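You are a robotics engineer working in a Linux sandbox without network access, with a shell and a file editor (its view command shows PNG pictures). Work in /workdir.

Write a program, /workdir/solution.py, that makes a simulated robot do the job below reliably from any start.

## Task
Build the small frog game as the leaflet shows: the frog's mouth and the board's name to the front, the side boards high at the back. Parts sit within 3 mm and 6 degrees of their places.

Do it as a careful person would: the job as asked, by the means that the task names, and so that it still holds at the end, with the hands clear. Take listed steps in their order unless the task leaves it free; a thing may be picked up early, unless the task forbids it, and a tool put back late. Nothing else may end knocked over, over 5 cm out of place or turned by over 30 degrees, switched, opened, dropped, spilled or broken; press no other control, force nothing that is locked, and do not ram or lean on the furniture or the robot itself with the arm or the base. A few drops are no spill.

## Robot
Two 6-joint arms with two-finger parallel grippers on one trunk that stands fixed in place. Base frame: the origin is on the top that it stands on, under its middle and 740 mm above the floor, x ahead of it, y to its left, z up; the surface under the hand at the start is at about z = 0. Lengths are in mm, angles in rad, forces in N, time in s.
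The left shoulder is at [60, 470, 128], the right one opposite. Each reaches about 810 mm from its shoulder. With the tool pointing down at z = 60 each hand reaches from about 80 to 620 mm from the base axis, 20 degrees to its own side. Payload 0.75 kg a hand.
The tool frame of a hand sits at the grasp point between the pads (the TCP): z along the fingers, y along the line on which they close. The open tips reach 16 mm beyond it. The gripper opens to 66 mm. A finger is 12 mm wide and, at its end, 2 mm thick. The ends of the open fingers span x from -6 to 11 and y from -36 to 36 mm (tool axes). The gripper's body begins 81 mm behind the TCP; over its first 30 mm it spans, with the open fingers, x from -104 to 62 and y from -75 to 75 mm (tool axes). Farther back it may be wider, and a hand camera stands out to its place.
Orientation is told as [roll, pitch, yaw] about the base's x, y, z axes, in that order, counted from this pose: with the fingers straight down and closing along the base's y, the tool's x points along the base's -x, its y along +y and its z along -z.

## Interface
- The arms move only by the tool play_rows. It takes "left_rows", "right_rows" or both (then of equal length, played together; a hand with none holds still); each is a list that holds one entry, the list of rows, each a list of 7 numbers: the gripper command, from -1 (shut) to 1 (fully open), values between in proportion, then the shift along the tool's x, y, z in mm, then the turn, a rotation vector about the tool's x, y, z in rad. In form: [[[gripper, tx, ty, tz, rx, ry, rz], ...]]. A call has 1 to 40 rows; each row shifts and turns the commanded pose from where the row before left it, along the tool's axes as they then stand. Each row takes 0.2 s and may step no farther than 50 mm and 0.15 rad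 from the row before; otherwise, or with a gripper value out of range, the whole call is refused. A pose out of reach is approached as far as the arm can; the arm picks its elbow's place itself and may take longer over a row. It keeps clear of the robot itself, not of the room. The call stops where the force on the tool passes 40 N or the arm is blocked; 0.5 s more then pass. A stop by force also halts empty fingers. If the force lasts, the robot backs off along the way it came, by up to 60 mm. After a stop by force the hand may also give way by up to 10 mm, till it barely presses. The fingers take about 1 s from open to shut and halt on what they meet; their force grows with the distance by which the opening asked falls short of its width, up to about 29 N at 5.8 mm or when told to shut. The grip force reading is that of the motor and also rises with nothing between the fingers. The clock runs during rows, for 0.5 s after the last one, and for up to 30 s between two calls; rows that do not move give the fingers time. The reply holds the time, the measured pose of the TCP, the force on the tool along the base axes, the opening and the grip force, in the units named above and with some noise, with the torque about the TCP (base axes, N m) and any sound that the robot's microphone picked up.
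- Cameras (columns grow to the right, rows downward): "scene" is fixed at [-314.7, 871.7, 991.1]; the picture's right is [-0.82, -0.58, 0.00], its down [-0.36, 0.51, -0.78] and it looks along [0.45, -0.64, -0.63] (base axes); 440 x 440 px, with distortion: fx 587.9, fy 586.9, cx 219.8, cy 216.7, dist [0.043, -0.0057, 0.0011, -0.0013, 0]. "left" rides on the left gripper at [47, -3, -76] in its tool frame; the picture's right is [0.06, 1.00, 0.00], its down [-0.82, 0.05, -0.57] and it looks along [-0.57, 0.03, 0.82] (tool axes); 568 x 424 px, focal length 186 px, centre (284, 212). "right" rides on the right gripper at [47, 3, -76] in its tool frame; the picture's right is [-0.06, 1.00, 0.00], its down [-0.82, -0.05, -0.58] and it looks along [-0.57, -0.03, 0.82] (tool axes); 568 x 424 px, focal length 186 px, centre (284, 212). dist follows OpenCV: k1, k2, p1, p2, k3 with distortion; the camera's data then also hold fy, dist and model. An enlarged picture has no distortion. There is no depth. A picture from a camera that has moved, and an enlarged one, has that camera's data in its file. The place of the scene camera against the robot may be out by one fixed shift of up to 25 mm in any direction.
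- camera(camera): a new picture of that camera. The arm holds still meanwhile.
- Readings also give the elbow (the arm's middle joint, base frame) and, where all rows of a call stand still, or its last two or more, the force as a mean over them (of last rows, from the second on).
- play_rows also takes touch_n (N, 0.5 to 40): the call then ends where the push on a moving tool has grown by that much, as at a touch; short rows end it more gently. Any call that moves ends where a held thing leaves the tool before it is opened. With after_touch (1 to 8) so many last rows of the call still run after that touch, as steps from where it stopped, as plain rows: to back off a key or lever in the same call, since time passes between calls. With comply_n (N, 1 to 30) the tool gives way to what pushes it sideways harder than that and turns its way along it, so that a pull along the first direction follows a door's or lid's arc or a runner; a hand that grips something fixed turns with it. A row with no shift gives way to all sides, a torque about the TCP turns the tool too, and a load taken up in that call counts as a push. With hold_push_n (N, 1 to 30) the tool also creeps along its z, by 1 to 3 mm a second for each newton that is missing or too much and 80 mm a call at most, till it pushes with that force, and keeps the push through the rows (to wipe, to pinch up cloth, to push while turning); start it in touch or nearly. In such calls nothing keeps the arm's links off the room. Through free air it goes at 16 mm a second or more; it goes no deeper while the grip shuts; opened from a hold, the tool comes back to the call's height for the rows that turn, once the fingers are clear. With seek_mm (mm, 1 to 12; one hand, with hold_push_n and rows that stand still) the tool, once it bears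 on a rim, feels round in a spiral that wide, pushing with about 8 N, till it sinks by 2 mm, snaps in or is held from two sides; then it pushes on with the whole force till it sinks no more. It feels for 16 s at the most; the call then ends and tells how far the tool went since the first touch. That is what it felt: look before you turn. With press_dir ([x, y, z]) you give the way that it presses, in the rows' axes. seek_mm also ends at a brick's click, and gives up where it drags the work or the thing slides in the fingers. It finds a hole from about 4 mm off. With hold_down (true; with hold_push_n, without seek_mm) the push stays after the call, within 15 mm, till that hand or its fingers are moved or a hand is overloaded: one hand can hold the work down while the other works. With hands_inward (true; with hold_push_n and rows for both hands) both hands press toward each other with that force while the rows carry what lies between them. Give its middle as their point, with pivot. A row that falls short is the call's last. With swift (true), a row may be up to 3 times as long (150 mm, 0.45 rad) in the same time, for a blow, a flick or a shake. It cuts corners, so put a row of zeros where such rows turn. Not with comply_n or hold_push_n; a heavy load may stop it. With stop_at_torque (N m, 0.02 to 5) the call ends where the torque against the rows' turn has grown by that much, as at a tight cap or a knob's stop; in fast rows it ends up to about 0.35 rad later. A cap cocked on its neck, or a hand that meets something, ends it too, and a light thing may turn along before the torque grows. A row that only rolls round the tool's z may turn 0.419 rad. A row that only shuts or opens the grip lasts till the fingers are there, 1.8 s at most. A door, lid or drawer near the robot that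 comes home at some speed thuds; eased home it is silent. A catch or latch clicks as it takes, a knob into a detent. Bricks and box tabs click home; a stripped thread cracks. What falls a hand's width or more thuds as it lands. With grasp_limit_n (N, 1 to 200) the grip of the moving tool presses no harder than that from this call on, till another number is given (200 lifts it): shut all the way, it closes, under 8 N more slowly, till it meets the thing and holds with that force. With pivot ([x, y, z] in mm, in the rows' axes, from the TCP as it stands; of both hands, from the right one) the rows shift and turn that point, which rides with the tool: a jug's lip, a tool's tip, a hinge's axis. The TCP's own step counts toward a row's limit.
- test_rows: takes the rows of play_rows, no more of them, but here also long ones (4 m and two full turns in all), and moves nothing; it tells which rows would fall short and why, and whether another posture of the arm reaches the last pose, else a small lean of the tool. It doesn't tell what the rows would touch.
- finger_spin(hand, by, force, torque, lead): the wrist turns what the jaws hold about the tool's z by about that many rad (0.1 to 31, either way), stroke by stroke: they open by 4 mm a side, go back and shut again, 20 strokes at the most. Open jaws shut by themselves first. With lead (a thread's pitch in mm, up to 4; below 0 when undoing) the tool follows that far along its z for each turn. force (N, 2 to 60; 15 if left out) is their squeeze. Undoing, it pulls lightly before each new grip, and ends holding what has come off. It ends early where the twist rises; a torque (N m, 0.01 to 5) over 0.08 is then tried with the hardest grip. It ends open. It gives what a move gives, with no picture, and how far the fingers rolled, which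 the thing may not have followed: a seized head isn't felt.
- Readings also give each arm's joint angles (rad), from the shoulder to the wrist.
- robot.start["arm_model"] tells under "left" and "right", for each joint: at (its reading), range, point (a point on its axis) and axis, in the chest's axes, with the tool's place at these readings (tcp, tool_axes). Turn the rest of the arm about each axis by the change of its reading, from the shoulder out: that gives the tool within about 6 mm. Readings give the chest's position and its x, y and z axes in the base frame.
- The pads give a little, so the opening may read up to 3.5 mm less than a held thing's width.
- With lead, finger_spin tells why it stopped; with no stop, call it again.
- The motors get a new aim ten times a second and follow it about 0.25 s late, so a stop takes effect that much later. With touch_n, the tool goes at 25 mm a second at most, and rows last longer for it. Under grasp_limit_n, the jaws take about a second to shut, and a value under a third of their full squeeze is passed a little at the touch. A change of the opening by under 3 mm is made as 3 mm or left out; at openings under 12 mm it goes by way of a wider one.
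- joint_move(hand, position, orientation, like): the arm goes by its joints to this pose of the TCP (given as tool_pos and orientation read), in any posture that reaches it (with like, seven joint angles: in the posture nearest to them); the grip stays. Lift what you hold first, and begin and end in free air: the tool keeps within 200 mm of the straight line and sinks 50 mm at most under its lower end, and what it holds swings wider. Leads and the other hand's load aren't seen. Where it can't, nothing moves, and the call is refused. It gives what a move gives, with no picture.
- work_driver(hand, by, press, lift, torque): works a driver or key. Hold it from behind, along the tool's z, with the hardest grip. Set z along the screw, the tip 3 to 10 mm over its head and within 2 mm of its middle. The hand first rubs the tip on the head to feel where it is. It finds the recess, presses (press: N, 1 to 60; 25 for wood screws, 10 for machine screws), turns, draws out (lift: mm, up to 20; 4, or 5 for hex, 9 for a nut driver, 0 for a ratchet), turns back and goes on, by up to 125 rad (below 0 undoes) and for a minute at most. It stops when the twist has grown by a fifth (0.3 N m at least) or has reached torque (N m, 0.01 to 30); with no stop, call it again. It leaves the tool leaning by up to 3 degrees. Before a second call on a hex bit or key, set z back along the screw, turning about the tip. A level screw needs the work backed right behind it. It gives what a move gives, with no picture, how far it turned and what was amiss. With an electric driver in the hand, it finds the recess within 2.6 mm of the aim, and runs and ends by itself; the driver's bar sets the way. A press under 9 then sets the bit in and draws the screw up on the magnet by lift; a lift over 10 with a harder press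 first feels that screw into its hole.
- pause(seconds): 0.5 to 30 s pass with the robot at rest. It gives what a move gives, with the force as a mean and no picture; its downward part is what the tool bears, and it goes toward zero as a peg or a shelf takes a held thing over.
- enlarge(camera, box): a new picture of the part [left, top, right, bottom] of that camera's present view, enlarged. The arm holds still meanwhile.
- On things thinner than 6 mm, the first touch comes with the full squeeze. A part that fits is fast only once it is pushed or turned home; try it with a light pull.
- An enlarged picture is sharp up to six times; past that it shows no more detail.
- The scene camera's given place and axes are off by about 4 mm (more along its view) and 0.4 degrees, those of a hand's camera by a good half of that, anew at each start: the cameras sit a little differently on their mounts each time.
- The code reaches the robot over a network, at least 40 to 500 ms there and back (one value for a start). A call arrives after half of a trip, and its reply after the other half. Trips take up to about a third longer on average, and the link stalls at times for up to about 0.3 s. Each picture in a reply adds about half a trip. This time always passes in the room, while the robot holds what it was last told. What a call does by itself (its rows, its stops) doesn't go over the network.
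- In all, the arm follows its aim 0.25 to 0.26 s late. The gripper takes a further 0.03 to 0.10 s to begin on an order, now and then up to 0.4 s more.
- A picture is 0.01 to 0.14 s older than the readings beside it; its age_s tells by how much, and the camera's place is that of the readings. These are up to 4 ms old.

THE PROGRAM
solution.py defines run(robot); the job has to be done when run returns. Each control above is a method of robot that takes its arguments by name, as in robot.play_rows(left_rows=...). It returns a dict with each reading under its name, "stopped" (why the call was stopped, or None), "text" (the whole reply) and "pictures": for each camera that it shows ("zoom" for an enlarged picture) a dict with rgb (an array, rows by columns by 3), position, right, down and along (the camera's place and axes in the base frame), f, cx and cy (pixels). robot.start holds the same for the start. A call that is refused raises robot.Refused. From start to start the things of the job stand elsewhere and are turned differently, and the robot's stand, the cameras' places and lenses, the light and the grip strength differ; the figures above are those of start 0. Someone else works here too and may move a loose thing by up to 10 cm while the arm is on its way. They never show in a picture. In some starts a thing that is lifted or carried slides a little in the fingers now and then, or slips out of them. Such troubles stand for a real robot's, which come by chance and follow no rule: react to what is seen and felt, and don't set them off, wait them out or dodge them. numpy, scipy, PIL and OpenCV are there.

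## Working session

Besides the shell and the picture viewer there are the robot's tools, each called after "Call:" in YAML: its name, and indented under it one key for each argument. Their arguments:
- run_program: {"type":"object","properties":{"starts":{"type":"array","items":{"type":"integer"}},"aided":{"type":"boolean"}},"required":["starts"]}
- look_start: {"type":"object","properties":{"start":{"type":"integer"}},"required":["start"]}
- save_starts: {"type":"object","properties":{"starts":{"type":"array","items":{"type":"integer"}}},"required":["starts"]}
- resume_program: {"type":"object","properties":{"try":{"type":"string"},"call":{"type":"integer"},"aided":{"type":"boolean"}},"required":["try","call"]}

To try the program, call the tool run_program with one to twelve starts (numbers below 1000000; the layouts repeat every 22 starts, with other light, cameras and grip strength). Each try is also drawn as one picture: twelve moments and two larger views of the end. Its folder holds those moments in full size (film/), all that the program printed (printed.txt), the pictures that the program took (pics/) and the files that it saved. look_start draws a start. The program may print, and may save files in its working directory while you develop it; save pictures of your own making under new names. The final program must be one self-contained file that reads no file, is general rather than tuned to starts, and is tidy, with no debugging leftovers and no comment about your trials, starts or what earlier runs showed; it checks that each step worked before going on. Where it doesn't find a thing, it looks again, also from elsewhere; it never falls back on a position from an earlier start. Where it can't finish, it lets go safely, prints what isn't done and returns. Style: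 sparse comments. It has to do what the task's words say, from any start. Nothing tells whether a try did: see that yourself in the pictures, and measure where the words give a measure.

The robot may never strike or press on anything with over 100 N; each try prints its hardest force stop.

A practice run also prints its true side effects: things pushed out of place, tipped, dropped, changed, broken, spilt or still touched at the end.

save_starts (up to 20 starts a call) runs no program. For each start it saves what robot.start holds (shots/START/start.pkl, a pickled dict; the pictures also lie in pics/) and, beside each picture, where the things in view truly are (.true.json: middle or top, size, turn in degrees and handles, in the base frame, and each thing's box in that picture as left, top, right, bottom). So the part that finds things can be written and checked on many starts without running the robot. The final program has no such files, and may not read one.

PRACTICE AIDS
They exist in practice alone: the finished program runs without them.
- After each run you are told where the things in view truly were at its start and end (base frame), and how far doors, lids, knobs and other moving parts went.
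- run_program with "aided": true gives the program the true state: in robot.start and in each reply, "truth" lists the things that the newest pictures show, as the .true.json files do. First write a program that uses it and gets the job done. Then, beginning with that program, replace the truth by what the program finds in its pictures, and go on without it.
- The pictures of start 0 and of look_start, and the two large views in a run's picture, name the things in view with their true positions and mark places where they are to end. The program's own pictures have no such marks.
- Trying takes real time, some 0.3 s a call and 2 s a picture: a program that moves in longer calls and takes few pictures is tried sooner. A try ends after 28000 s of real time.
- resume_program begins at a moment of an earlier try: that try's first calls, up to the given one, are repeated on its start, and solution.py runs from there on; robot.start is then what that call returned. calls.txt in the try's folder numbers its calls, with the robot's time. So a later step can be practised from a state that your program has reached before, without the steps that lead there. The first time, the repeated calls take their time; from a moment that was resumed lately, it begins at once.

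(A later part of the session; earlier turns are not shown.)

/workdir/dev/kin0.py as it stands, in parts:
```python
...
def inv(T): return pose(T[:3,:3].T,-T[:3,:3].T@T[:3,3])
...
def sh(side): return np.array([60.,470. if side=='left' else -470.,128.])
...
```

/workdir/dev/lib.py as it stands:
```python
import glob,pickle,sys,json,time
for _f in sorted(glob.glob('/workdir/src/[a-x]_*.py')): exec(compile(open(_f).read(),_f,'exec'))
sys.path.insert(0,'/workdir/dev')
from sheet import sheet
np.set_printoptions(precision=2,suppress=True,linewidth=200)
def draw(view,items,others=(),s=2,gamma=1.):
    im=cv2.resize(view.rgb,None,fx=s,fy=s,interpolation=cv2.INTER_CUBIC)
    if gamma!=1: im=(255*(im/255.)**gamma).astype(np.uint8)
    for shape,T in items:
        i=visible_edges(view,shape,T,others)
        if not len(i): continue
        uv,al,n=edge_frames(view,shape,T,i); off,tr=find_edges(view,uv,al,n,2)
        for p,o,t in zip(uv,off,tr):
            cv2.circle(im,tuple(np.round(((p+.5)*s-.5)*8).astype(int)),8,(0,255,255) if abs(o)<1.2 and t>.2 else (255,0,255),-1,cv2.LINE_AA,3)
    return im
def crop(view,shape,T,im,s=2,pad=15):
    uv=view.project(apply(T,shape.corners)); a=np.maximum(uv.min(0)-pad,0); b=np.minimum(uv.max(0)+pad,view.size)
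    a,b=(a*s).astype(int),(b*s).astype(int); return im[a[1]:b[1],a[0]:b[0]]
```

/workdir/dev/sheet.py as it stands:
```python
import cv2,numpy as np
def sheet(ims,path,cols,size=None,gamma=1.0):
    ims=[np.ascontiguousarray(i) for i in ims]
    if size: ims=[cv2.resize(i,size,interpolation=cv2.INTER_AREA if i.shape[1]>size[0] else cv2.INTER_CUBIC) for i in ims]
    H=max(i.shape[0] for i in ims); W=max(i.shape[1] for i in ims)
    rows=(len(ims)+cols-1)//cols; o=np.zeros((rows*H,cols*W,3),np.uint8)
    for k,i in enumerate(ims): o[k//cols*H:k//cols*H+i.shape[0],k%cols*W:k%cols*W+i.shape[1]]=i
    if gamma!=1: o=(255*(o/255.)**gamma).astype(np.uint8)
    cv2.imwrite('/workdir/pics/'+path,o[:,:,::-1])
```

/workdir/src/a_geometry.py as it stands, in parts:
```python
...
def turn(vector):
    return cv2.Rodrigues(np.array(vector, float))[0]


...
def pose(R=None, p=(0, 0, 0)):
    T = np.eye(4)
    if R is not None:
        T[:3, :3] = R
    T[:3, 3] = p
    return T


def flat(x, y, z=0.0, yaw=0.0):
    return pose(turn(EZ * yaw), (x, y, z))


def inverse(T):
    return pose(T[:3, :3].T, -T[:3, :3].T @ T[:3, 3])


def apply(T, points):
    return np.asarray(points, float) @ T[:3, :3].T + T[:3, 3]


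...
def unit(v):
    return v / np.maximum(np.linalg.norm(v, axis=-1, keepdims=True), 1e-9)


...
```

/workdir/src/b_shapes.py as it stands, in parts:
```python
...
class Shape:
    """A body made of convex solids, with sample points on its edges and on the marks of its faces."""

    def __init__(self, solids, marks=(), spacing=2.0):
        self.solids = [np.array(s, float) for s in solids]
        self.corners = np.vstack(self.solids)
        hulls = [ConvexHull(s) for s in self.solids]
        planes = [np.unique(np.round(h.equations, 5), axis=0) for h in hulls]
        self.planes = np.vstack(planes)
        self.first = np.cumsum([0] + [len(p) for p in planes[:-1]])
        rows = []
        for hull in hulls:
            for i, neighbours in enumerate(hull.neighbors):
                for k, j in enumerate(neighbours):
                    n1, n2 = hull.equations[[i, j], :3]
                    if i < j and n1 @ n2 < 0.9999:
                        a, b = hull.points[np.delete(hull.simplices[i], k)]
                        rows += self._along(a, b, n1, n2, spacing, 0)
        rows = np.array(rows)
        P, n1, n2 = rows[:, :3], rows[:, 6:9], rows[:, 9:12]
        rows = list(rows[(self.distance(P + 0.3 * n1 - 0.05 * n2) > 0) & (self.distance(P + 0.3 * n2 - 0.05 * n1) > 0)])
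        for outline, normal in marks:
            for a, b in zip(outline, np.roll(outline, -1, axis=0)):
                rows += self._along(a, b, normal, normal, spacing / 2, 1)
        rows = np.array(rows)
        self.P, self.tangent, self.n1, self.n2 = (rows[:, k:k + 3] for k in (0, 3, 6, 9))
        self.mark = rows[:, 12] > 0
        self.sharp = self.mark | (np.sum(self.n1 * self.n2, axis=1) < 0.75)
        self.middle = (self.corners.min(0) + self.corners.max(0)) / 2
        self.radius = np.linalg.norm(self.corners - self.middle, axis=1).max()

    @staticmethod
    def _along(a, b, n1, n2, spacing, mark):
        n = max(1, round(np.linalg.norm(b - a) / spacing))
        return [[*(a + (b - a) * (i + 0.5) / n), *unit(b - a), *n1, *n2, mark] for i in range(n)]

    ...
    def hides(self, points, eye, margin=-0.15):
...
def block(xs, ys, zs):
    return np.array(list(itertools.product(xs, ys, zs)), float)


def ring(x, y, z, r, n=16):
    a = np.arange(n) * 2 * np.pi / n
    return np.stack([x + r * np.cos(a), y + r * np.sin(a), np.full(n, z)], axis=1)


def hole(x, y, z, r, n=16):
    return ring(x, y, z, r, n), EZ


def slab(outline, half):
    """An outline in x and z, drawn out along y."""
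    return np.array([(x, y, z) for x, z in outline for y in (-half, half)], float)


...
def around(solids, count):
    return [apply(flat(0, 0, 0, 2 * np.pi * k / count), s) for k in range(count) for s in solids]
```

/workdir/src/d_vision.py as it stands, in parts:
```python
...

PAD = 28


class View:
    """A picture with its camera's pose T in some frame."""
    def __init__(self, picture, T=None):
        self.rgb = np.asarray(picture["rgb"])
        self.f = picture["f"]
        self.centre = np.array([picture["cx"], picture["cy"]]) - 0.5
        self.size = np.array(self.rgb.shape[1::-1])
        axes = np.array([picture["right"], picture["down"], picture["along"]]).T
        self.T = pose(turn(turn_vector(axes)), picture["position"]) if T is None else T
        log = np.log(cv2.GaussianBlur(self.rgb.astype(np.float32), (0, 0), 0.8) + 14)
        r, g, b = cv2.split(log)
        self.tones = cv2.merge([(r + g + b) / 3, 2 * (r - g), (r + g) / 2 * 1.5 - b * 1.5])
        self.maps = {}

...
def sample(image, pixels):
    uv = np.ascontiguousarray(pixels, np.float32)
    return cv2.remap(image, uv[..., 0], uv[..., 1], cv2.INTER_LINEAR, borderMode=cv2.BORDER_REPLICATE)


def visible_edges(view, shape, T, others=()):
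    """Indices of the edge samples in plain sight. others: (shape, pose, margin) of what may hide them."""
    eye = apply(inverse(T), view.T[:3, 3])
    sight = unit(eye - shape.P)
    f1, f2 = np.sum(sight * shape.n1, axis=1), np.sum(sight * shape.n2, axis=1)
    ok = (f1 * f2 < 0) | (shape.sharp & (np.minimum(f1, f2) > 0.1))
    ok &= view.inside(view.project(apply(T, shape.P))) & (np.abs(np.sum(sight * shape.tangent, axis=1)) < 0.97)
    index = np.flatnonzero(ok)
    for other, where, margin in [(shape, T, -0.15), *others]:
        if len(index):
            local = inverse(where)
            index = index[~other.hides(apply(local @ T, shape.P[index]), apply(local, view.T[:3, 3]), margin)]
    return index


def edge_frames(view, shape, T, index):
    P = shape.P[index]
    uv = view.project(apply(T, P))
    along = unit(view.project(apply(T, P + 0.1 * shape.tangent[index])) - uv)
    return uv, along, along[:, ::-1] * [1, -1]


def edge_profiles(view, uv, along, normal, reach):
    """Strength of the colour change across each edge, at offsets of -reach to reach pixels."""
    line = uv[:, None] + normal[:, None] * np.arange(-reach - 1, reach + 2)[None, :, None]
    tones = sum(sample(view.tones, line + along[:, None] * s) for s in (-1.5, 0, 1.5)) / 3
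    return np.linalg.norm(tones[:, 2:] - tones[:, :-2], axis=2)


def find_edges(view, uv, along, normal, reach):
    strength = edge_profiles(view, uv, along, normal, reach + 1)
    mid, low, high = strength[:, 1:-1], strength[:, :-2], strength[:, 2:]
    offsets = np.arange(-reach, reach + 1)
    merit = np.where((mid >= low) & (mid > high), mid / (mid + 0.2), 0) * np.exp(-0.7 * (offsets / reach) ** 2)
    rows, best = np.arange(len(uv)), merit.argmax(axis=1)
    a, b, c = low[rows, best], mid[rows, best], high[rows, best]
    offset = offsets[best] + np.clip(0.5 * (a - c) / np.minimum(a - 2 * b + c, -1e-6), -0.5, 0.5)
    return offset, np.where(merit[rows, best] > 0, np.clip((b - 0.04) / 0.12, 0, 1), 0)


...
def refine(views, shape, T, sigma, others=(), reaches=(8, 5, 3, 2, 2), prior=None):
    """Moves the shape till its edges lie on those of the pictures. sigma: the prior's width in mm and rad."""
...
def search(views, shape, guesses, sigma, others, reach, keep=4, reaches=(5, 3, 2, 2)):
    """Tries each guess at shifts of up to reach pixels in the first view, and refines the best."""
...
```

View /workdir/pics/a.png

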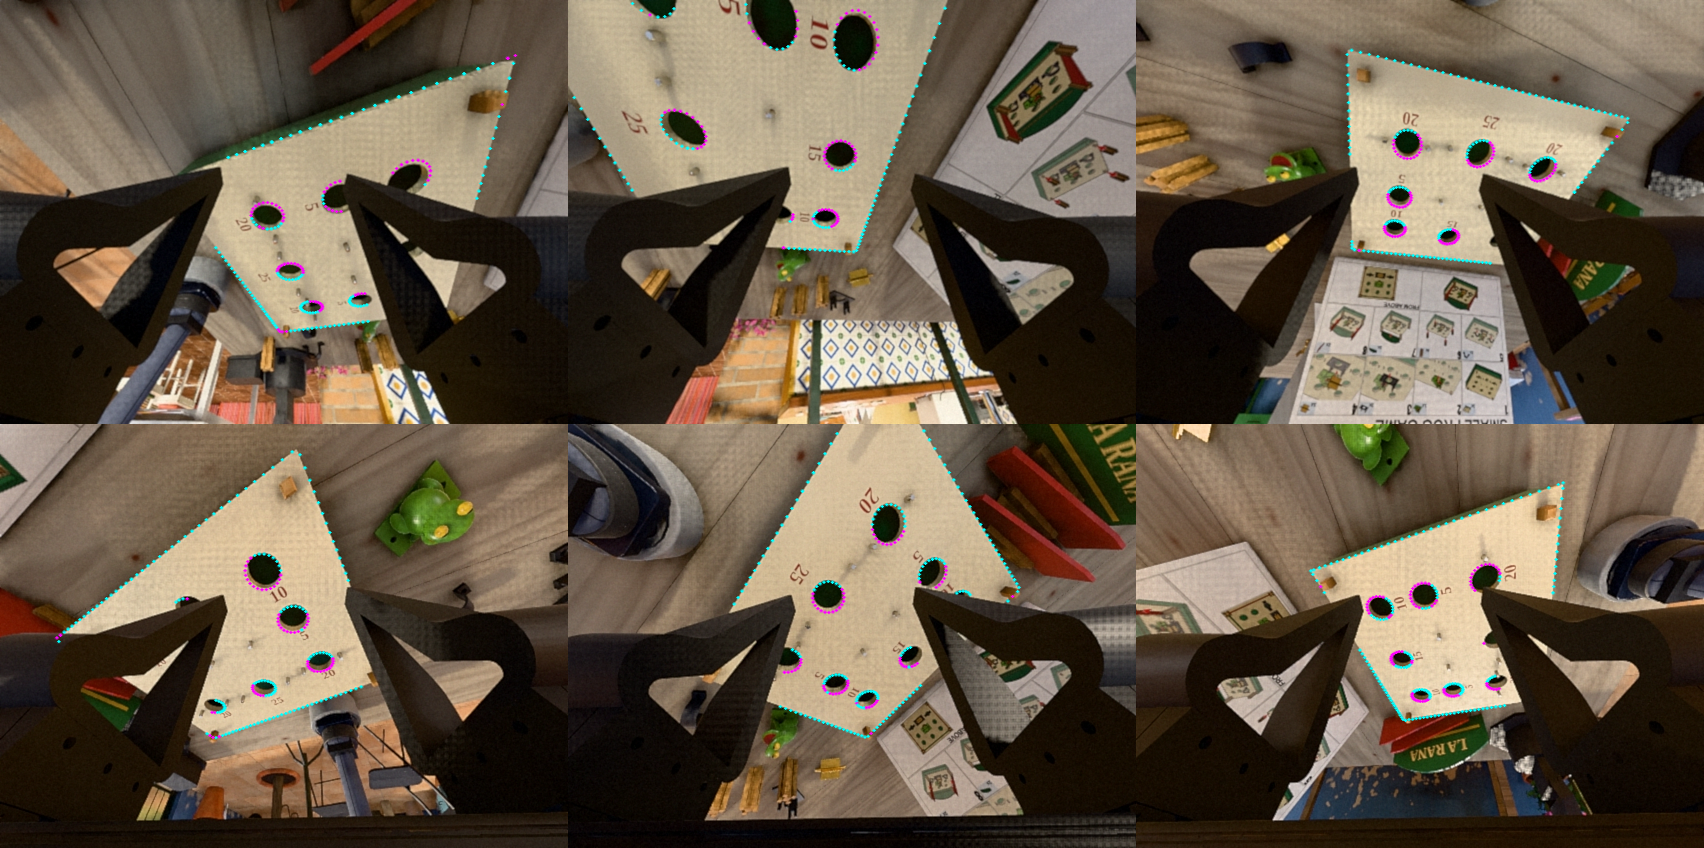

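```bash
cd /workdir; python3 - <<'E'
s=open('/workdir/src/d_vision.py').read()
a=s.index("        log = np.log(cv2.Gauss"); b=s.index("        self.maps = {}")
s=s[:a]+"        self.soft = cv2.GaussianBlur(self.rgb.astype(np.float32), (0, 0), 0.7) + 14\n        self.tones = np.log(self.soft) @ TONES\n"+s[b:]
s=s.replace("PAD = 28\n","PAD = 28\nTONES = np.float32([[1 / 3, 2, 0.75], [1 / 3, -2, 0.75], [1 / 3, 0, -1.5]])\n")
a=s.index("    tones = sum(sample(view.tones"); b=s.index("def find_edges")
s=s[:a]+'''    rgb = sum(sample(view.soft, line + along[:, None] * s) for s in (-1.5, 0, 1.5))
    change = (rgb[:, 2:] - rgb[:, :-2]) / rgb.mean(axis=1, keepdims=True)
    return np.linalg.norm(change @ TONES, axis=2)


'''+s[b:]
s=s.replace("ok = (f1 * f2 < 0) | (shape.sharp & (np.minimum(f1, f2) > 0.1))","ok = (-f1 * f2 > shape.sunk * (1 - f2 ** 2)) | (shape.sharp & (np.minimum(f1, f2) > 0.1))")
open('/workdir/src/d_vision.py','w').write(s)
s=open('/workdir/src/b_shapes.py').read()
a=s.index("        for outline, normal in marks"); b=s.index("        self.middle")
s=s[:a]+'''        count = len(rows)
        for x, y, z, r, depth in holes:
            rim = ring(x, y, z, r, 24)
            for a, b in zip(rim, np.roll(rim, -1, axis=0)):
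                wall = unit([x, y, z] - (a + b) / 2)
                rows += self._along(a, b, wall, EZ, spacing / 2, 0)
                rows += self._along(a - depth * EZ, b - depth * EZ, wall, -EZ, spacing / 2, depth / 2 / r)
        rows = np.array(rows)
        self.P, self.tangent, self.n1, self.n2 = (rows[:, k:k + 3] for k in (0, 3, 6, 9))
        self.sunk = rows[:, 12]
        self.sharp = (np.arange(len(rows)) < count) & (np.sum(self.n1 * self.n2, axis=1) < 0.75)
'''+s[b:]
s=s.replace("marks=()","holes=()").replace("on the marks of its faces","on the rims of its holes").replace("spacing, mark)","spacing, sunk)").replace("*n2, mark]","*n2, sunk]")
a=s.index("def hole("); b=s.index("def slab")
s=s[:a]+s[b:]
open('/workdir/src/b_shapes.py','w').write(s)
s=open('/workdir/src/d_vision.py').read()
s=s.replace('''    for other, where, margin in [(shape, T, -0.15), *others]:
        if len(index):
            local = inverse(where)
            index = index[~other.hides(apply(local @ T, shape.P[index]), apply(local, view.T[:3, 3]), margin)]
''','''    rise = shape.sunk[index, None] * shape.depth_per_sunk
''') if 0 else s
open('/workdir/src/d_vision.py','w').write(s)
E
python3 - <<'E'
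s=open('/workdir/src/b_shapes.py').read()
s=s.replace('''                rows += self._along(a, b, wall, EZ, spacing / 2, 0)
                rows += self._along(a - depth * EZ, b - depth * EZ, wall, -EZ, spacing / 2, depth / 2 / r)''','''                rows += self._along(a, b, wall, EZ, spacing / 2)
                rows += self._along(a - depth * EZ, b - depth * EZ, wall, -EZ, spacing / 2, depth, 2 * r)''')
s=s.replace("n1, n2, spacing, 0)","n1, n2, spacing)").replace("spacing, sunk)","spacing, depth=0, bore=1)").replace("*n2, sunk]","*n2, depth, bore]")
s=s.replace("self.sunk = rows[:, 12]","self.depth, self.bore = rows[:, 12], rows[:, 13]")
open('/workdir/src/b_shapes.py','w').write(s)
s=open('/workdir/src/d_vision.py').read()
s=s.replace("shape.sunk * (1","shape.depth / shape.bore * (1")
a=s.index("    for other, where, margin in [(shape, T"); b=s.index("def edge_frames")
s=s[:a]+'''    P = shape.P + sight * (shape.depth / np.maximum(np.abs(f2), 0.05))[:, None]
    for other, where, margin in [(shape, T, -0.15), *others]:
        if len(index):
            local = inverse(where) @ T
            index = index[~other.hides(apply(local, P[index]), apply(local, eye), margin)]
    return index


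'''+s[b:]
open('/workdir/src/d_vision.py','w').write(s)
E
cat >> dev/lib.py <<'E'
from scipy.spatial import cKDTree
def fitdims(build,P,free,data,rounds=5,reach=3,verbose=True,sig=[30,30,30,.2,.2,.2],ps=3.):
    """data: list of [views,T,others]"""
    for it in range(rounds):
        S=build(P); key=lambda s:np.hstack([s.P,s.n1+s.n2,np.abs(s.tangent)]); D=[]
        for k in free:
            S2=build({**P,k:P[k]+.01}); d,j=cKDTree(key(S2)).query(key(S)); D.append(np.where(d[:,None]<.1,(S2.P[j]-S.P)/.01,0))
        D=np.array(D); H=np.eye(len(free))/ps**2; g=np.zeros(len(free)); sh=[]
        for d in data:
            f=refine(d[0],S,d[1],sig,d[2],(reach,2)); d[1]=T=f.T; sh.append(f.share)
            Hh=np.zeros((6+len(free),)*2); Hh[:6,:6]=np.diag(1/np.array(sig)**2); gg=np.zeros(6+len(free))
            for v in d[0]:
                i=visible_edges(v,S,T,d[2])
                if not len(i): continue
                uv,al,n=edge_frames(v,S,T,i); e,tr=find_edges(v,uv,al,n,reach); C=inverse(v.T)@T; Q=apply(C,S.P[i]); xy=Q[:,:2]/Q[:,2:]
                pull=np.column_stack([n,-np.sum(n*xy,1)])*v.f/Q[:,2:]@C[:3,:3]
                J=np.hstack([pull,np.cross(S.P[i],pull),np.einsum('knj,nj->nk',D[:,i],pull)]); w=tr/(1+(e/(reach*.4))**2/2)**2
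                Hh+=J.T@(J*w[:,None]); gg+=J.T@(w*e)
            K=Hh[6:,:6]@np.linalg.inv(Hh[:6,:6]); H+=Hh[6:,6:]-K@Hh[:6,6:]; g+=gg[6:]-K@gg[:6]
        dx=np.linalg.solve(H,g)
        for k,x in zip(free,dx): P[k]+=float(np.clip(x,-1.5,1.5))
    sd=np.sqrt(np.diag(np.linalg.inv(H)))
    if verbose: print('share',np.round(np.percentile(sh,[0,50,100]),2),' '.join(f'{k}={P[k]:.2f}({s:.2f})' for k,s in zip(free,sd)))
    return build(P)
fing=Shape([np.vstack([block((-6,11),(33*s,36*s),(16,)),block((-25,25),(33*s,75*s),(-81,))]) for s in (1,-1)]+[block((-104,20),(-75,75),(-81,-111))])
E
cat > /tmp/t.py <<'E'
exec(open('/workdir/dev/lib.py').read())
B,out,sw,st=pickle.load(open('runs/006_start0/views.pkl','rb')); res=pickle.load(open('/tmp/boxfits.pkl','rb'))
def build(p):
    H=[(s*p[a],p[b]) for a,b in (('x1','y1'),('x2','y2'),('x3','y3')) for s in (1,-1)]+[(0,p['y4']),(0,p['y5'])]
    sol=[block((-160,160),(-p['W'],p['W']),(-.2,0))]
    for sx in (1,-1):
        for sy in (1,-1):
            w=p['tw']/2; sol.append(block((-w,w),(-w,w),(0,p['th']))+[sx*p['tx'],sy*p['ty'],0])
    return Shape(sol,[(x,y,0,p['r'],p['d']) for x,y in H],spacing=5)
P=dict(x1=92,y1=76,x2=92,y2=16,x3=92,y3=-59,y4=80,y5=-64,r=16.5,d=8,W=135,tw=10,th=18,tx=143,ty=118)
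data=[[[View(o[1])]+([View(o[2])] if o[2] else []),T,[(fing,o[4],2)]] for o,T in zip(out,res)]
S=fitdims(build,P,list(P),data,6,4); S=fitdims(build,P,list(P),data,3,2)
pickle.dump([d[1] for d in data],open('/tmp/boxfits2.pkl','wb'))
zs=[d for d in data if len(d[0])>1]
sheet([draw(d[0][1],[(S,d[1])],d[2],1) for d in zs[1::3][:6]],'a.png',3)
E
python3 /tmp/t.py
```

```text
share [0.83 0.96 0.99] x1=91.80(0.03) y1=75.03(0.03) x2=91.81(0.02) y2=15.16(0.03) x3=91.87(0.03) y3=-59.73(0.03) y4=80.01(0.04) y5=-64.71(0.04) r=16.67(0.01) d=9.95(0.04) W=134.84(0.03) tw=9.34(0.04) th=16.91(0.09) tx=142.68(0.04) ty=117.64(0.04)
share [0.83 0.96 0.99] x1=91.83(0.03) y1=75.02(0.04) x2=91.84(0.03) y2=15.10(0.03) x3=91.89(0.03) y3=-59.81(0.04) y4=79.99(0.04) y5=-64.79(0.04) r=16.68(0.01) d=10.00(0.04) W=134.84(0.03) tw=9.35(0.05) th=16.79(0.10) tx=142.73(0.04) ty=117.71(0.05)
```

View /workdir/pics/a.png

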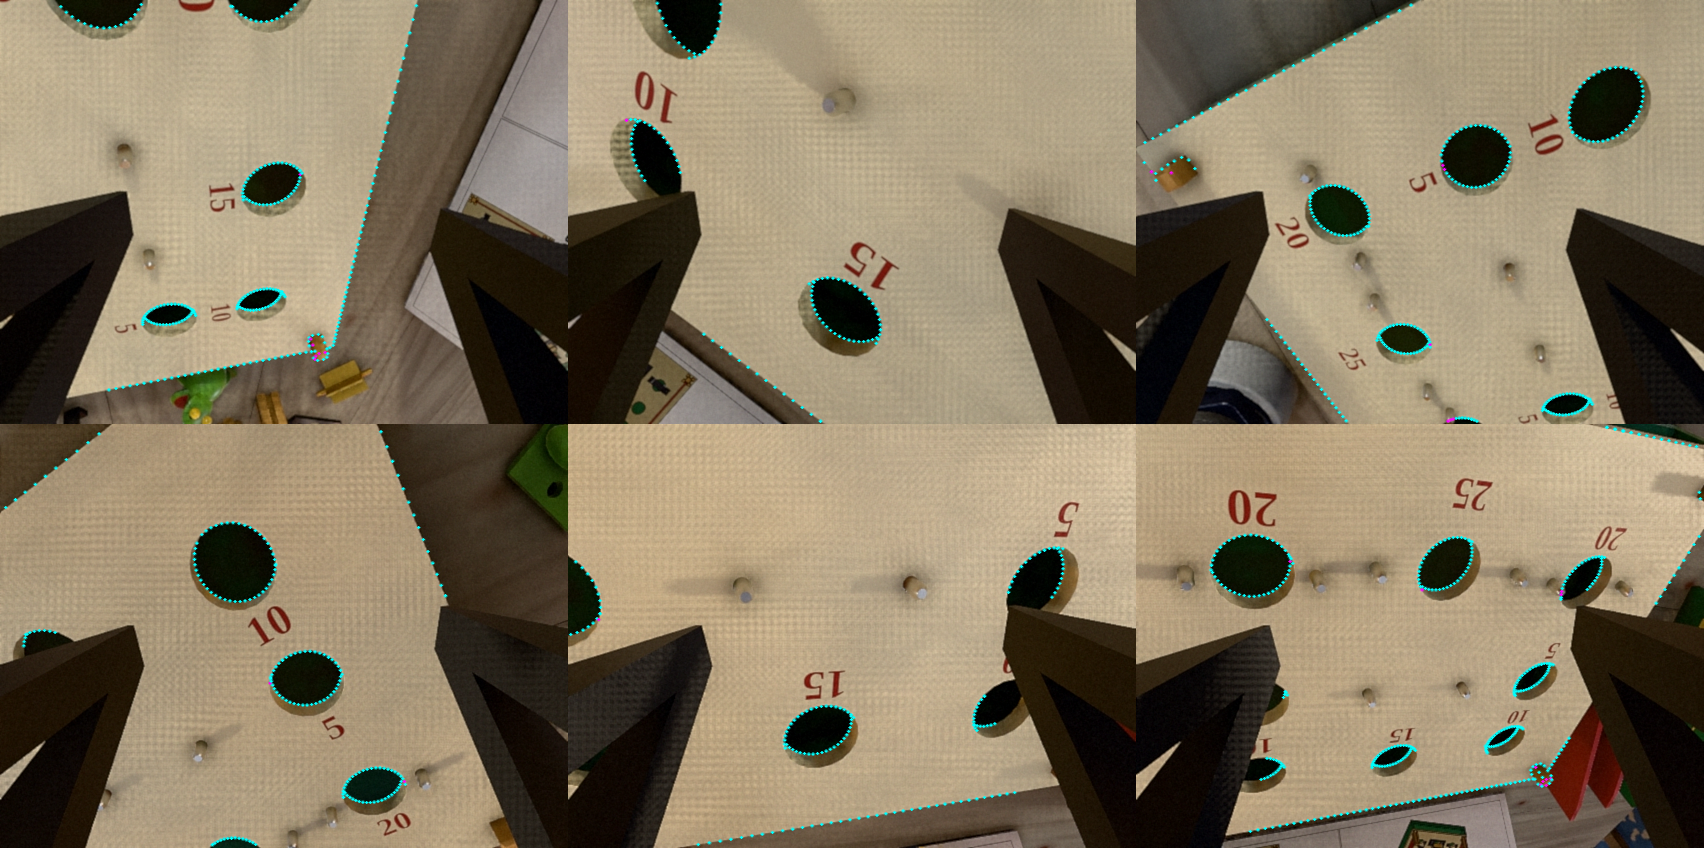

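```bash
cd /workdir; cat > dev/models.py <<'E'
def post(p):
    g,G,c,C,h=p['g'],p['G'],p['c'],p['C'],p['h']; w=p['w']
    pillar=np.vstack([block((g,w),(g,w),(0,h)),block((G,w),(G,w),(70,))])
    core=np.vstack([block((-c,c),(-c,c),(0,p['h2'])),block((-C,C),(-C,C),(70,))])
    return Shape(around([pillar],4)+[core])
def stand(p):
    a,b,w,s,S=p['a'],p['b'],p['w'],p['s'],p['S']
    up=[block((a,b),(-w,w),(p['t'],p['z']))]+[np.vstack([block((a,b),(k*s,k*w),(p['z'],p['z2'])),block((a,b),(k*S,k*w),(p['H'],))]) for k in (1,-1)]
    return Shape([block((-46,46),(-p['W'],p['W']),(0,p['t']))]+around(up,2),[(0,0,p['t'],p['R'],p['t'])]+[(k*p['x'],0,p['t'],p['r'],p['t']) for k in (1,-1)])
def wheel(p):
    ax=np.vstack([ring(0,0,z,p['r'],14) for z in (-36,36)])[:,[2,0,1]]+[0,0,15]
    return Shape([ax]+[apply(pose(turn(EX*k*np.pi/4),[0,0,15]),block((-p['l'],p['l']),(-p['R'],p['R']),(-p['t'],p['t']))) for k in (1,-1)])
def bridge(p):
    a=np.linspace(0,np.pi,13); w=p['w']
    arch=[slab([(r*np.cos(t),p['z']+r*np.sin(t)) for t in a[i:i+2] for r in (p['ri'],p['ro'])],w) for i in range(12)]
    return Shape(arch+around([block((p['ri'],p['ro']),(-w,w),(0,p['z'])),block((p['ri'],33),(-w,w),(0,p['t']))],2),[(k*p['x'],0,p['t'],p['r'],p['t']) for k in (1,-1)])
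def frog(p):
    sol=[block((-39,39),(-p['W'],p['W']),(0,p['t']))]
    for n in ('b','j','h'): sol.append(egg([0,p[n+'y'],p[n+'z']],[p[n+'a'],p[n+'b'],p[n+'c']],p[n+'p']*.05))
    for k in (1,-1):
        sol.append(egg([k*p['ex'],p['ey'],p['ez']],[p['er']]*3)); sol.append(egg([k*p['lx'],p['ly'],p['lz']],[p['la'],p['lb'],p['lc']],p['lp']*.05))
    return Shape(sol,[(k*p['x'],0,p['t'],p['r'],p['t']) for k in (1,-1)])
PP=dict(post=dict(g=4,G=6,c=7,C=5,h=64,h2=64,w=13),stand=dict(a=26,b=32,w=10,s=3.5,S=6,t=6,z=28,z2=38,H=43,W=23,R=17,x=39,r=3.3),
 wheel=dict(r=3,l=23,R=20,t=1),bridge=dict(z=19,ri=17,ro=20,w=9,t=6,x=26,r=3.3),
 frog=dict(W=23,t=6,x=31,r=3.3,by=4,bz=22,ba=19,bb=20,bc=17,bp=0,jy=-14,jz=30,ja=18,jb=19,jc=6,jp=0,hy=-10,hz=45,ha=18,hb=19,hc=7,hp=-12,ex=10,ey=-12,ez=55,er=5,lx=19,ly=10,lz=13,la=6,lb=13,lc=8,lp=0))
E
cat > /tmp/t.py <<'E'
exec(open('/workdir/dev/lib.py').read()); exec(open('/workdir/dev/models.py').read())
V=pickle.load(open('runs/005_start6/views.pkl','rb')); ims=[]; store={}
for n in PP:
    vs=[v for v in V if v[0].endswith(n)]; t=[t for t in json.load(open('shots/6/pics/000_scene.true.json'))['things'] if t['name'].endswith(n)][0]
    T=flat(*t['centre'][:2],0,t['yaw']*DEG); build=globals()[n]; S=build(PP[n]); data=[]
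    for v in vs:
        v=View(v[1]); f=search([v],S,[T@flat(0,0,z,a) for z in (-8,0,8) for a in (-.04,0,.04)],[20,20,20,.05,.05,.1],(),70,6,(10,8,5,3,2)); data.append([[v],f.T,()])
    if n!='frog':
        fitdims(build,PP[n],list(PP[n]),data,5,6,sig=[20,20,20,.02,.02,.1],verbose=False); S=fitdims(build,PP[n],list(PP[n]),data,4,3)
    for d in data: ims.append(cv2.resize(draw(d[0][0],[(S,d[1])],s=2,gamma=.7)[80:760,200:960],(450,400),interpolation=cv2.INTER_AREA))
    store[n]=[d[1] for d in data]
pickle.dump((PP,store),open('/tmp/pp.pkl','wb'))
sheet(ims,'a.png',4)
E
python3 /tmp/t.py
```

```text
share [0.87 0.92 0.95] g=3.58(0.03) G=5.57(0.04) c=6.22(0.13) C=6.02(0.04) h=65.81(0.24) h2=55.50(2.98) w=12.94(0.06)
share [0.91 0.92 0.95] a=25.26(0.03) b=30.84(0.03) w=10.92(0.02) s=3.74(0.05) S=6.93(0.04) t=5.04(0.08) z=29.44(0.16) z2=37.86(0.19) H=42.26(0.13) W=22.99(0.02) R=16.94(0.03) x=39.17(0.05) r=3.46(0.03)
share [0.79 0.91 0.95] r=2.85(0.03) l=23.17(0.04) R=20.28(0.03) t=0.86(0.02)
share [0.93 0.95 0.99] z=18.00(0.24) ri=17.60(0.04) ro=20.53(0.05) w=8.95(0.02) t=4.95(0.14) x=26.18(0.05) r=3.43(0.03)
```

View /workdir/pics/a.png

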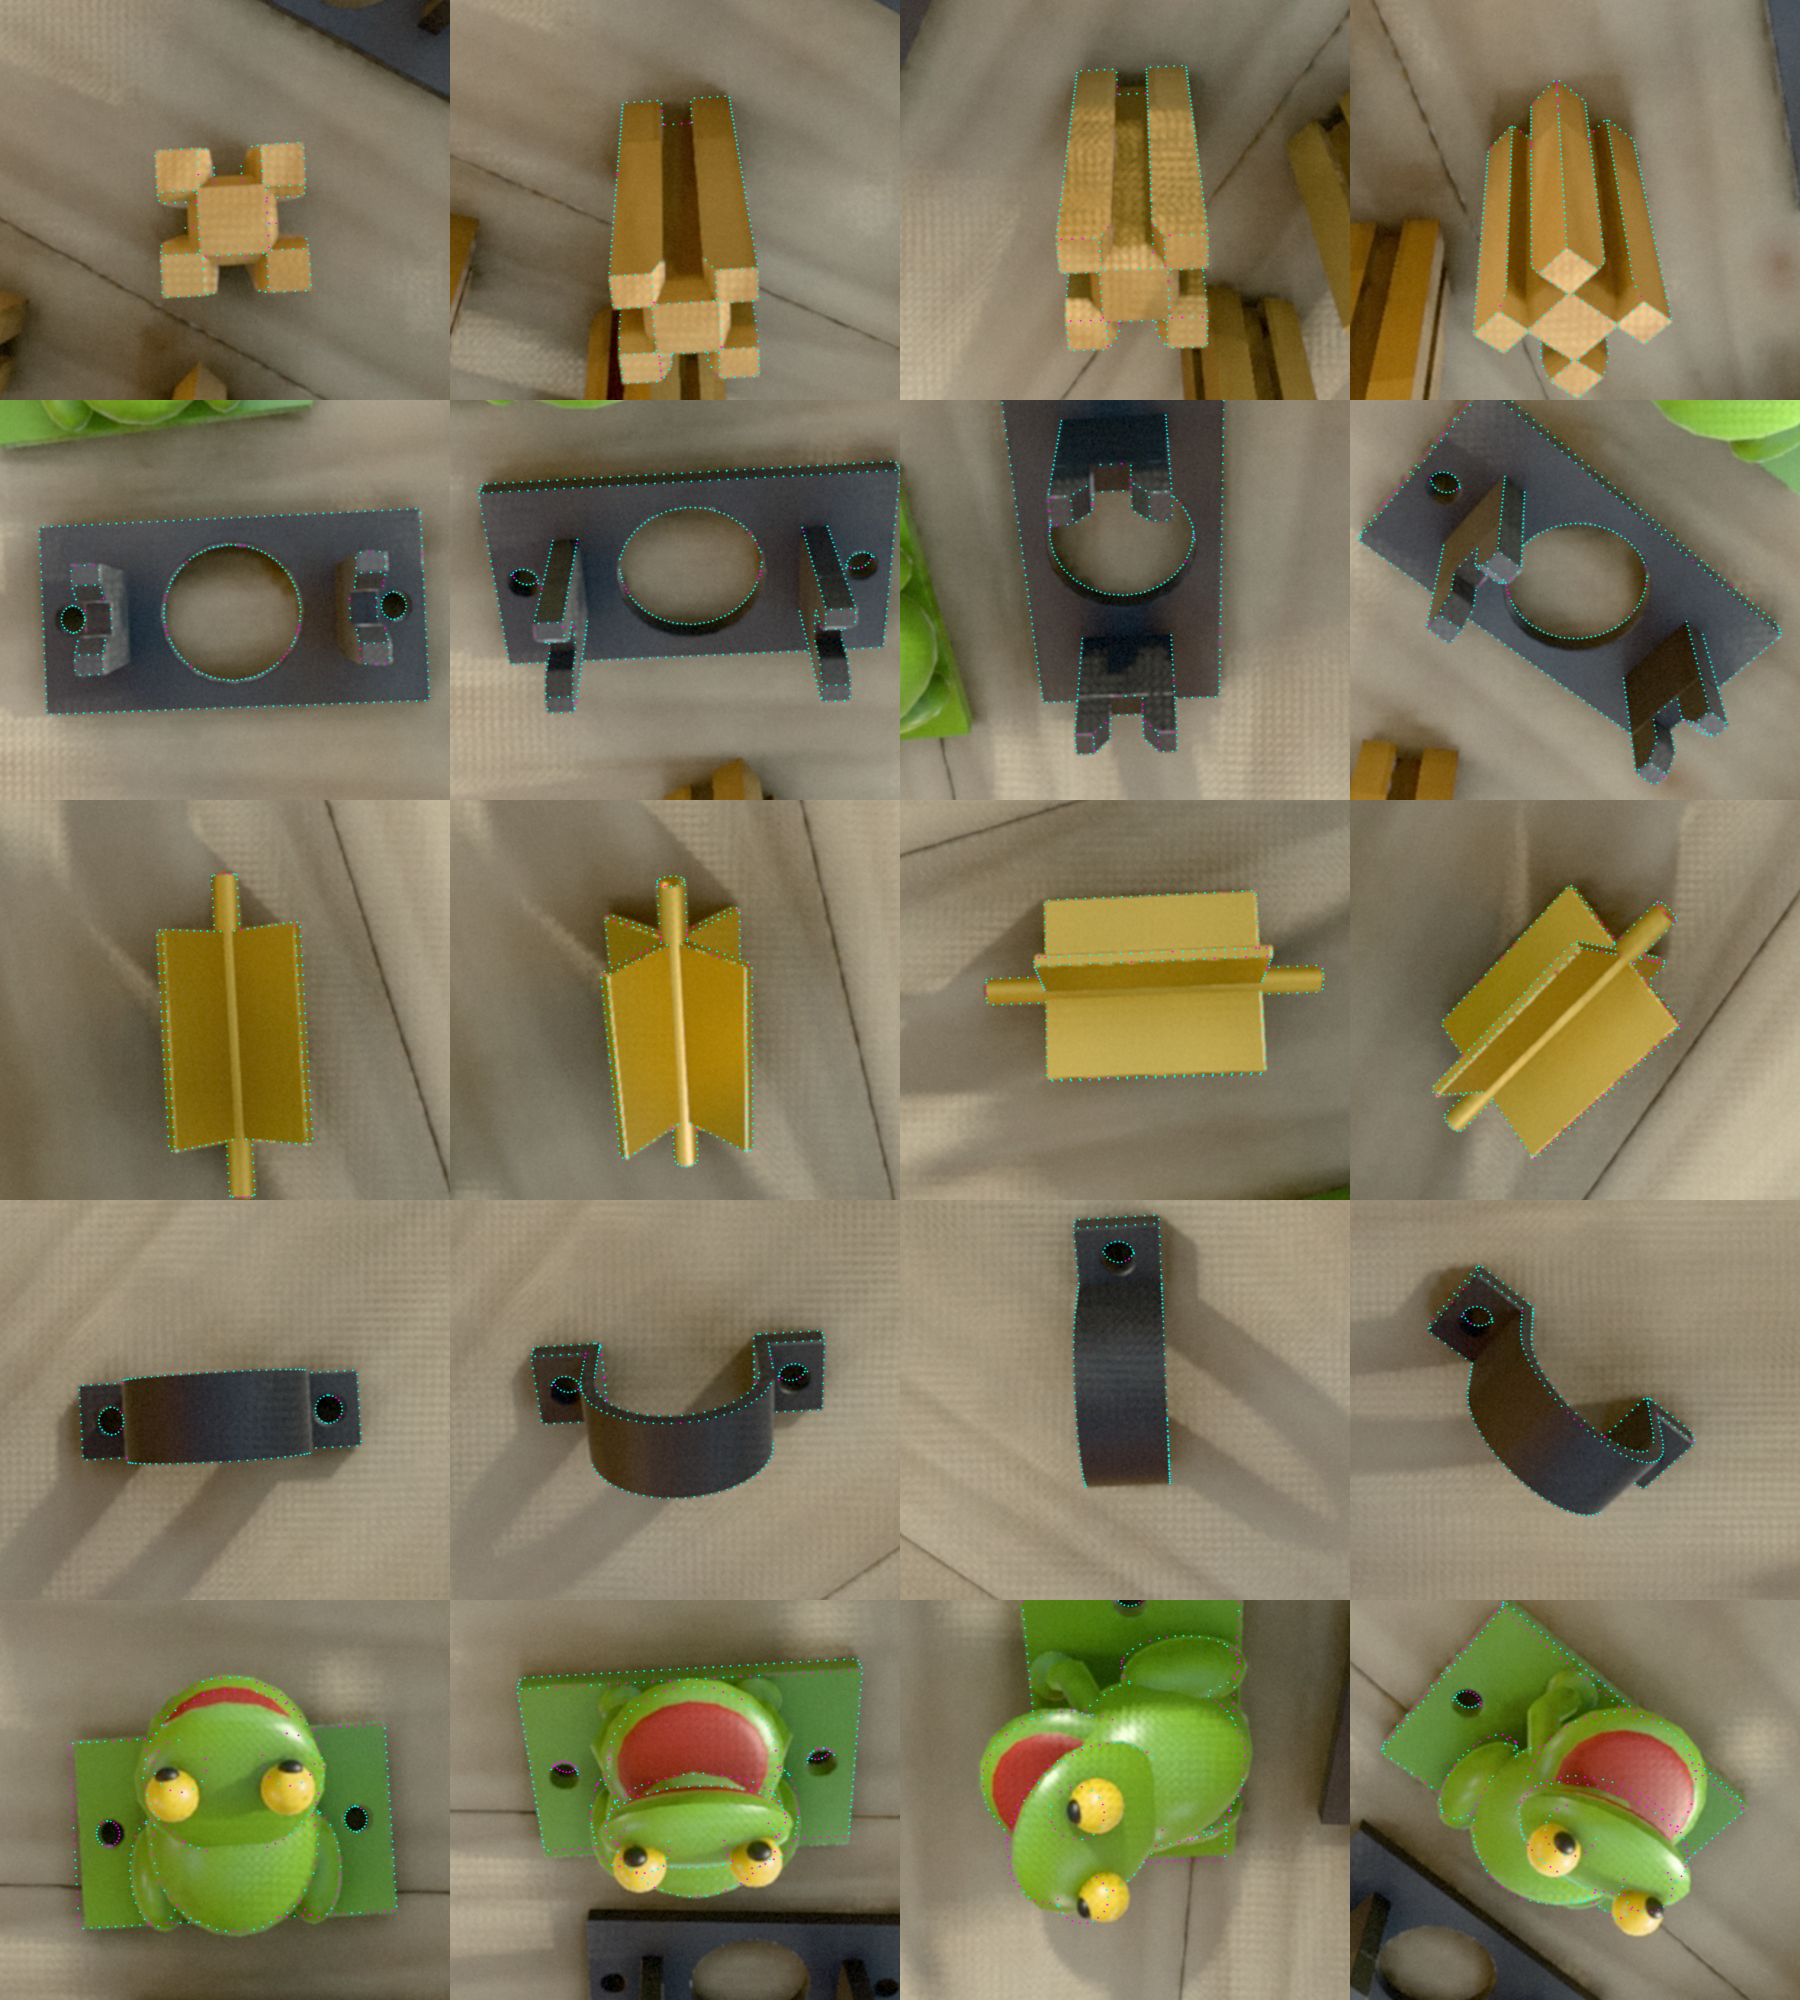

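```bash
cd /workdir; cat >> dev/models.py <<'E'
def side(p):
    return Shape([slab([(-109,0),(109,0),(109,p['H']),(p['k'],p['H']),(-109,p['h'])],p['t'])],spacing=4)
def name(p):
    xs=np.linspace(-134,134,25); u=xs/134
    return Shape([slab([(-134,0),(134,0)]+list(zip(xs,p['H']-(p['H']-p['h'])*((1-p['k']*.1)*u**2+p['k']*.1*u**4))),p['t'])],spacing=4)
E
cat > /tmp/t.py <<'E'
exec(open('/workdir/dev/lib.py').read()); exec(open('/workdir/dev/models.py').read())
V=pickle.load(open('runs/005_start6/views.pkl','rb')); ims=[]; _,store=pickle.load(open('/tmp/pp.pkl','rb'))
P=PP['frog']; P.update(t=5,r=3.5,ex=11.5,ey=-12,ez=55,er=5,hy=-13,hz=46,ha=18,hb=18,hc=5.5,hp=-11)
data=[[[View(v[1])],T,()] for v,T in zip([v for v in V if v[0].endswith('frog')],store['frog'])]
pl=lambda p:Shape([block((-39,39),(-p['W'],p['W']),(0,p['t']))],[(k*p['x'],0,p['t'],p['r'],p['t']) for k in (1,-1)])
blob=Shape([egg([0,-3,28],[27,32,32])])
for d in data: d[2]=[(blob,d[1],0)]
fitdims(pl,P,['W','t','x','r'],data,5,6,sig=[20,20,20,.02,.02,.1])
for d in data: d[2]=()
free=[k for k in P if k not in ('W','t','x','r','bp')]
fitdims(frog,P,free,data,8,12,sig=[.01,.01,.01,1e-4,1e-4,1e-4],verbose=False,ps=1);fitdims(frog,P,free,data,8,6,sig=[.01,.01,.01,1e-4,1e-4,1e-4],verbose=False,ps=1); S=fitdims(frog,P,list(P),data,4,3,ps=1)
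for d in data: ims.append(cv2.resize(draw(d[0][0],[(S,d[1])],s=2,gamma=.7)[80:760,200:960],(568,500),interpolation=cv2.INTER_AREA))
pickle.dump(P,open('/tmp/frog.pkl','wb'))
vs=[View(v[1]) for v in V if v[0] in('boards','wooden board holder')]
Ps=dict(H=68,h=40,k=85,t=3); Pn=dict(H=108,h=70,k=0.,t=3)
Tn=flat(335,354,6,8*DEG); dn=[];ds=[]
for v,raw in zip(vs,[v for v in V if v[0] in('boards','wooden board holder')]):
    o=[] if raw[0]!='boards' else [(fing,pose(turn(EZ*raw[2]['left_orientation'][2])@DOWN,raw[2]['left_tool_pos']),2)]
    S=name(Pn); f=search([v],S,[Tn@flat(0,0,z,a) for z in (-8,0,8) for a in (-.02,0,.02)],[20,20,20,.05,.05,.1],o+[(side(Ps),Tn@flat(0,-48),0)],30,6,(10,8,5,3,2)); dn.append([[v],f.T,o+[(side(Ps),f.T@flat(0,-48),0)]])
    S=side(Ps); g=search([v],S,[f.T@flat(0,-96,0,a) for a in (0,np.pi)],[20,20,20,.05,.05,.1],o+[(name(Pn),f.T,0)],10,6,(10,8,5,3,2)); ds.append([[v],g.T,o+[(name(Pn),f.T,0),(side(Ps),f.T@flat(0,-48),0)]])
Sn=fitdims(name,Pn,list(Pn),dn,10,6); Ss=fitdims(side,Ps,list(Ps),ds,10,6)
for a,b in list(zip(dn,ds))[:5]:
    v=a[0][0]; im=draw(v,[(Sn,a[1]),(Ss,b[1])],s=1)
    if len(ims)!=5: ims.append(im)
    else: ims.append(None)
sheet([i for i in ims if i is not None]+[draw(a[0][0],[(Sn,a[1]),(Ss,b[1])],s=1) for a,b in list(zip(dn,ds))[2:]],'a.png',4)
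E
python3 /tmp/t.py
```

```text
share [0.83 0.91 0.95] W=23.89(0.05) t=5.51(0.14) x=31.12(0.05) r=3.44(0.04)
share [0.67 0.74 0.87] W=23.91(0.03) t=5.29(0.11) x=31.12(0.04) r=3.39(0.03) by=6.32(0.14) bz=19.51(0.26) ba=20.68(0.14) bb=18.61(0.15) bc=17.00(0.41) bp=-0.17(0.42) jy=-17.04(0.15) jz=27.79(0.21) ja=17.65(0.06) jb=17.10(0.13) jc=6.00(1.00) jp=-2.01(0.25) hy=-10.98(0.19) hz=46.90(0.23) ha=18.24(0.06) hb=21.50(0.15) hc=5.93(0.19) hp=-12.27(0.16) ex=11.68(0.09) ey=-12.21(0.22) ez=51.70(0.26) er=6.36(0.08) lx=18.07(0.06) ly=10.76(0.08) lz=14.58(0.16) la=6.35(0.08) lb=14.14(0.10) lc=10.65(0.14) lp=-8.00(0.45)Traceback (most recent call last):
  File "/tmp/t.py", line 18, in <module>
    o=[] if raw[0]!='boards' else [(fing,pose(turn(EZ*raw[2]['left_orientation'][2])@DOWN,raw[2]['left_tool_pos']),2)]
                                                      ~~~~~~^^^^^^^^^^^^^^^^^^^^
KeyError: 'left_orientation'
```

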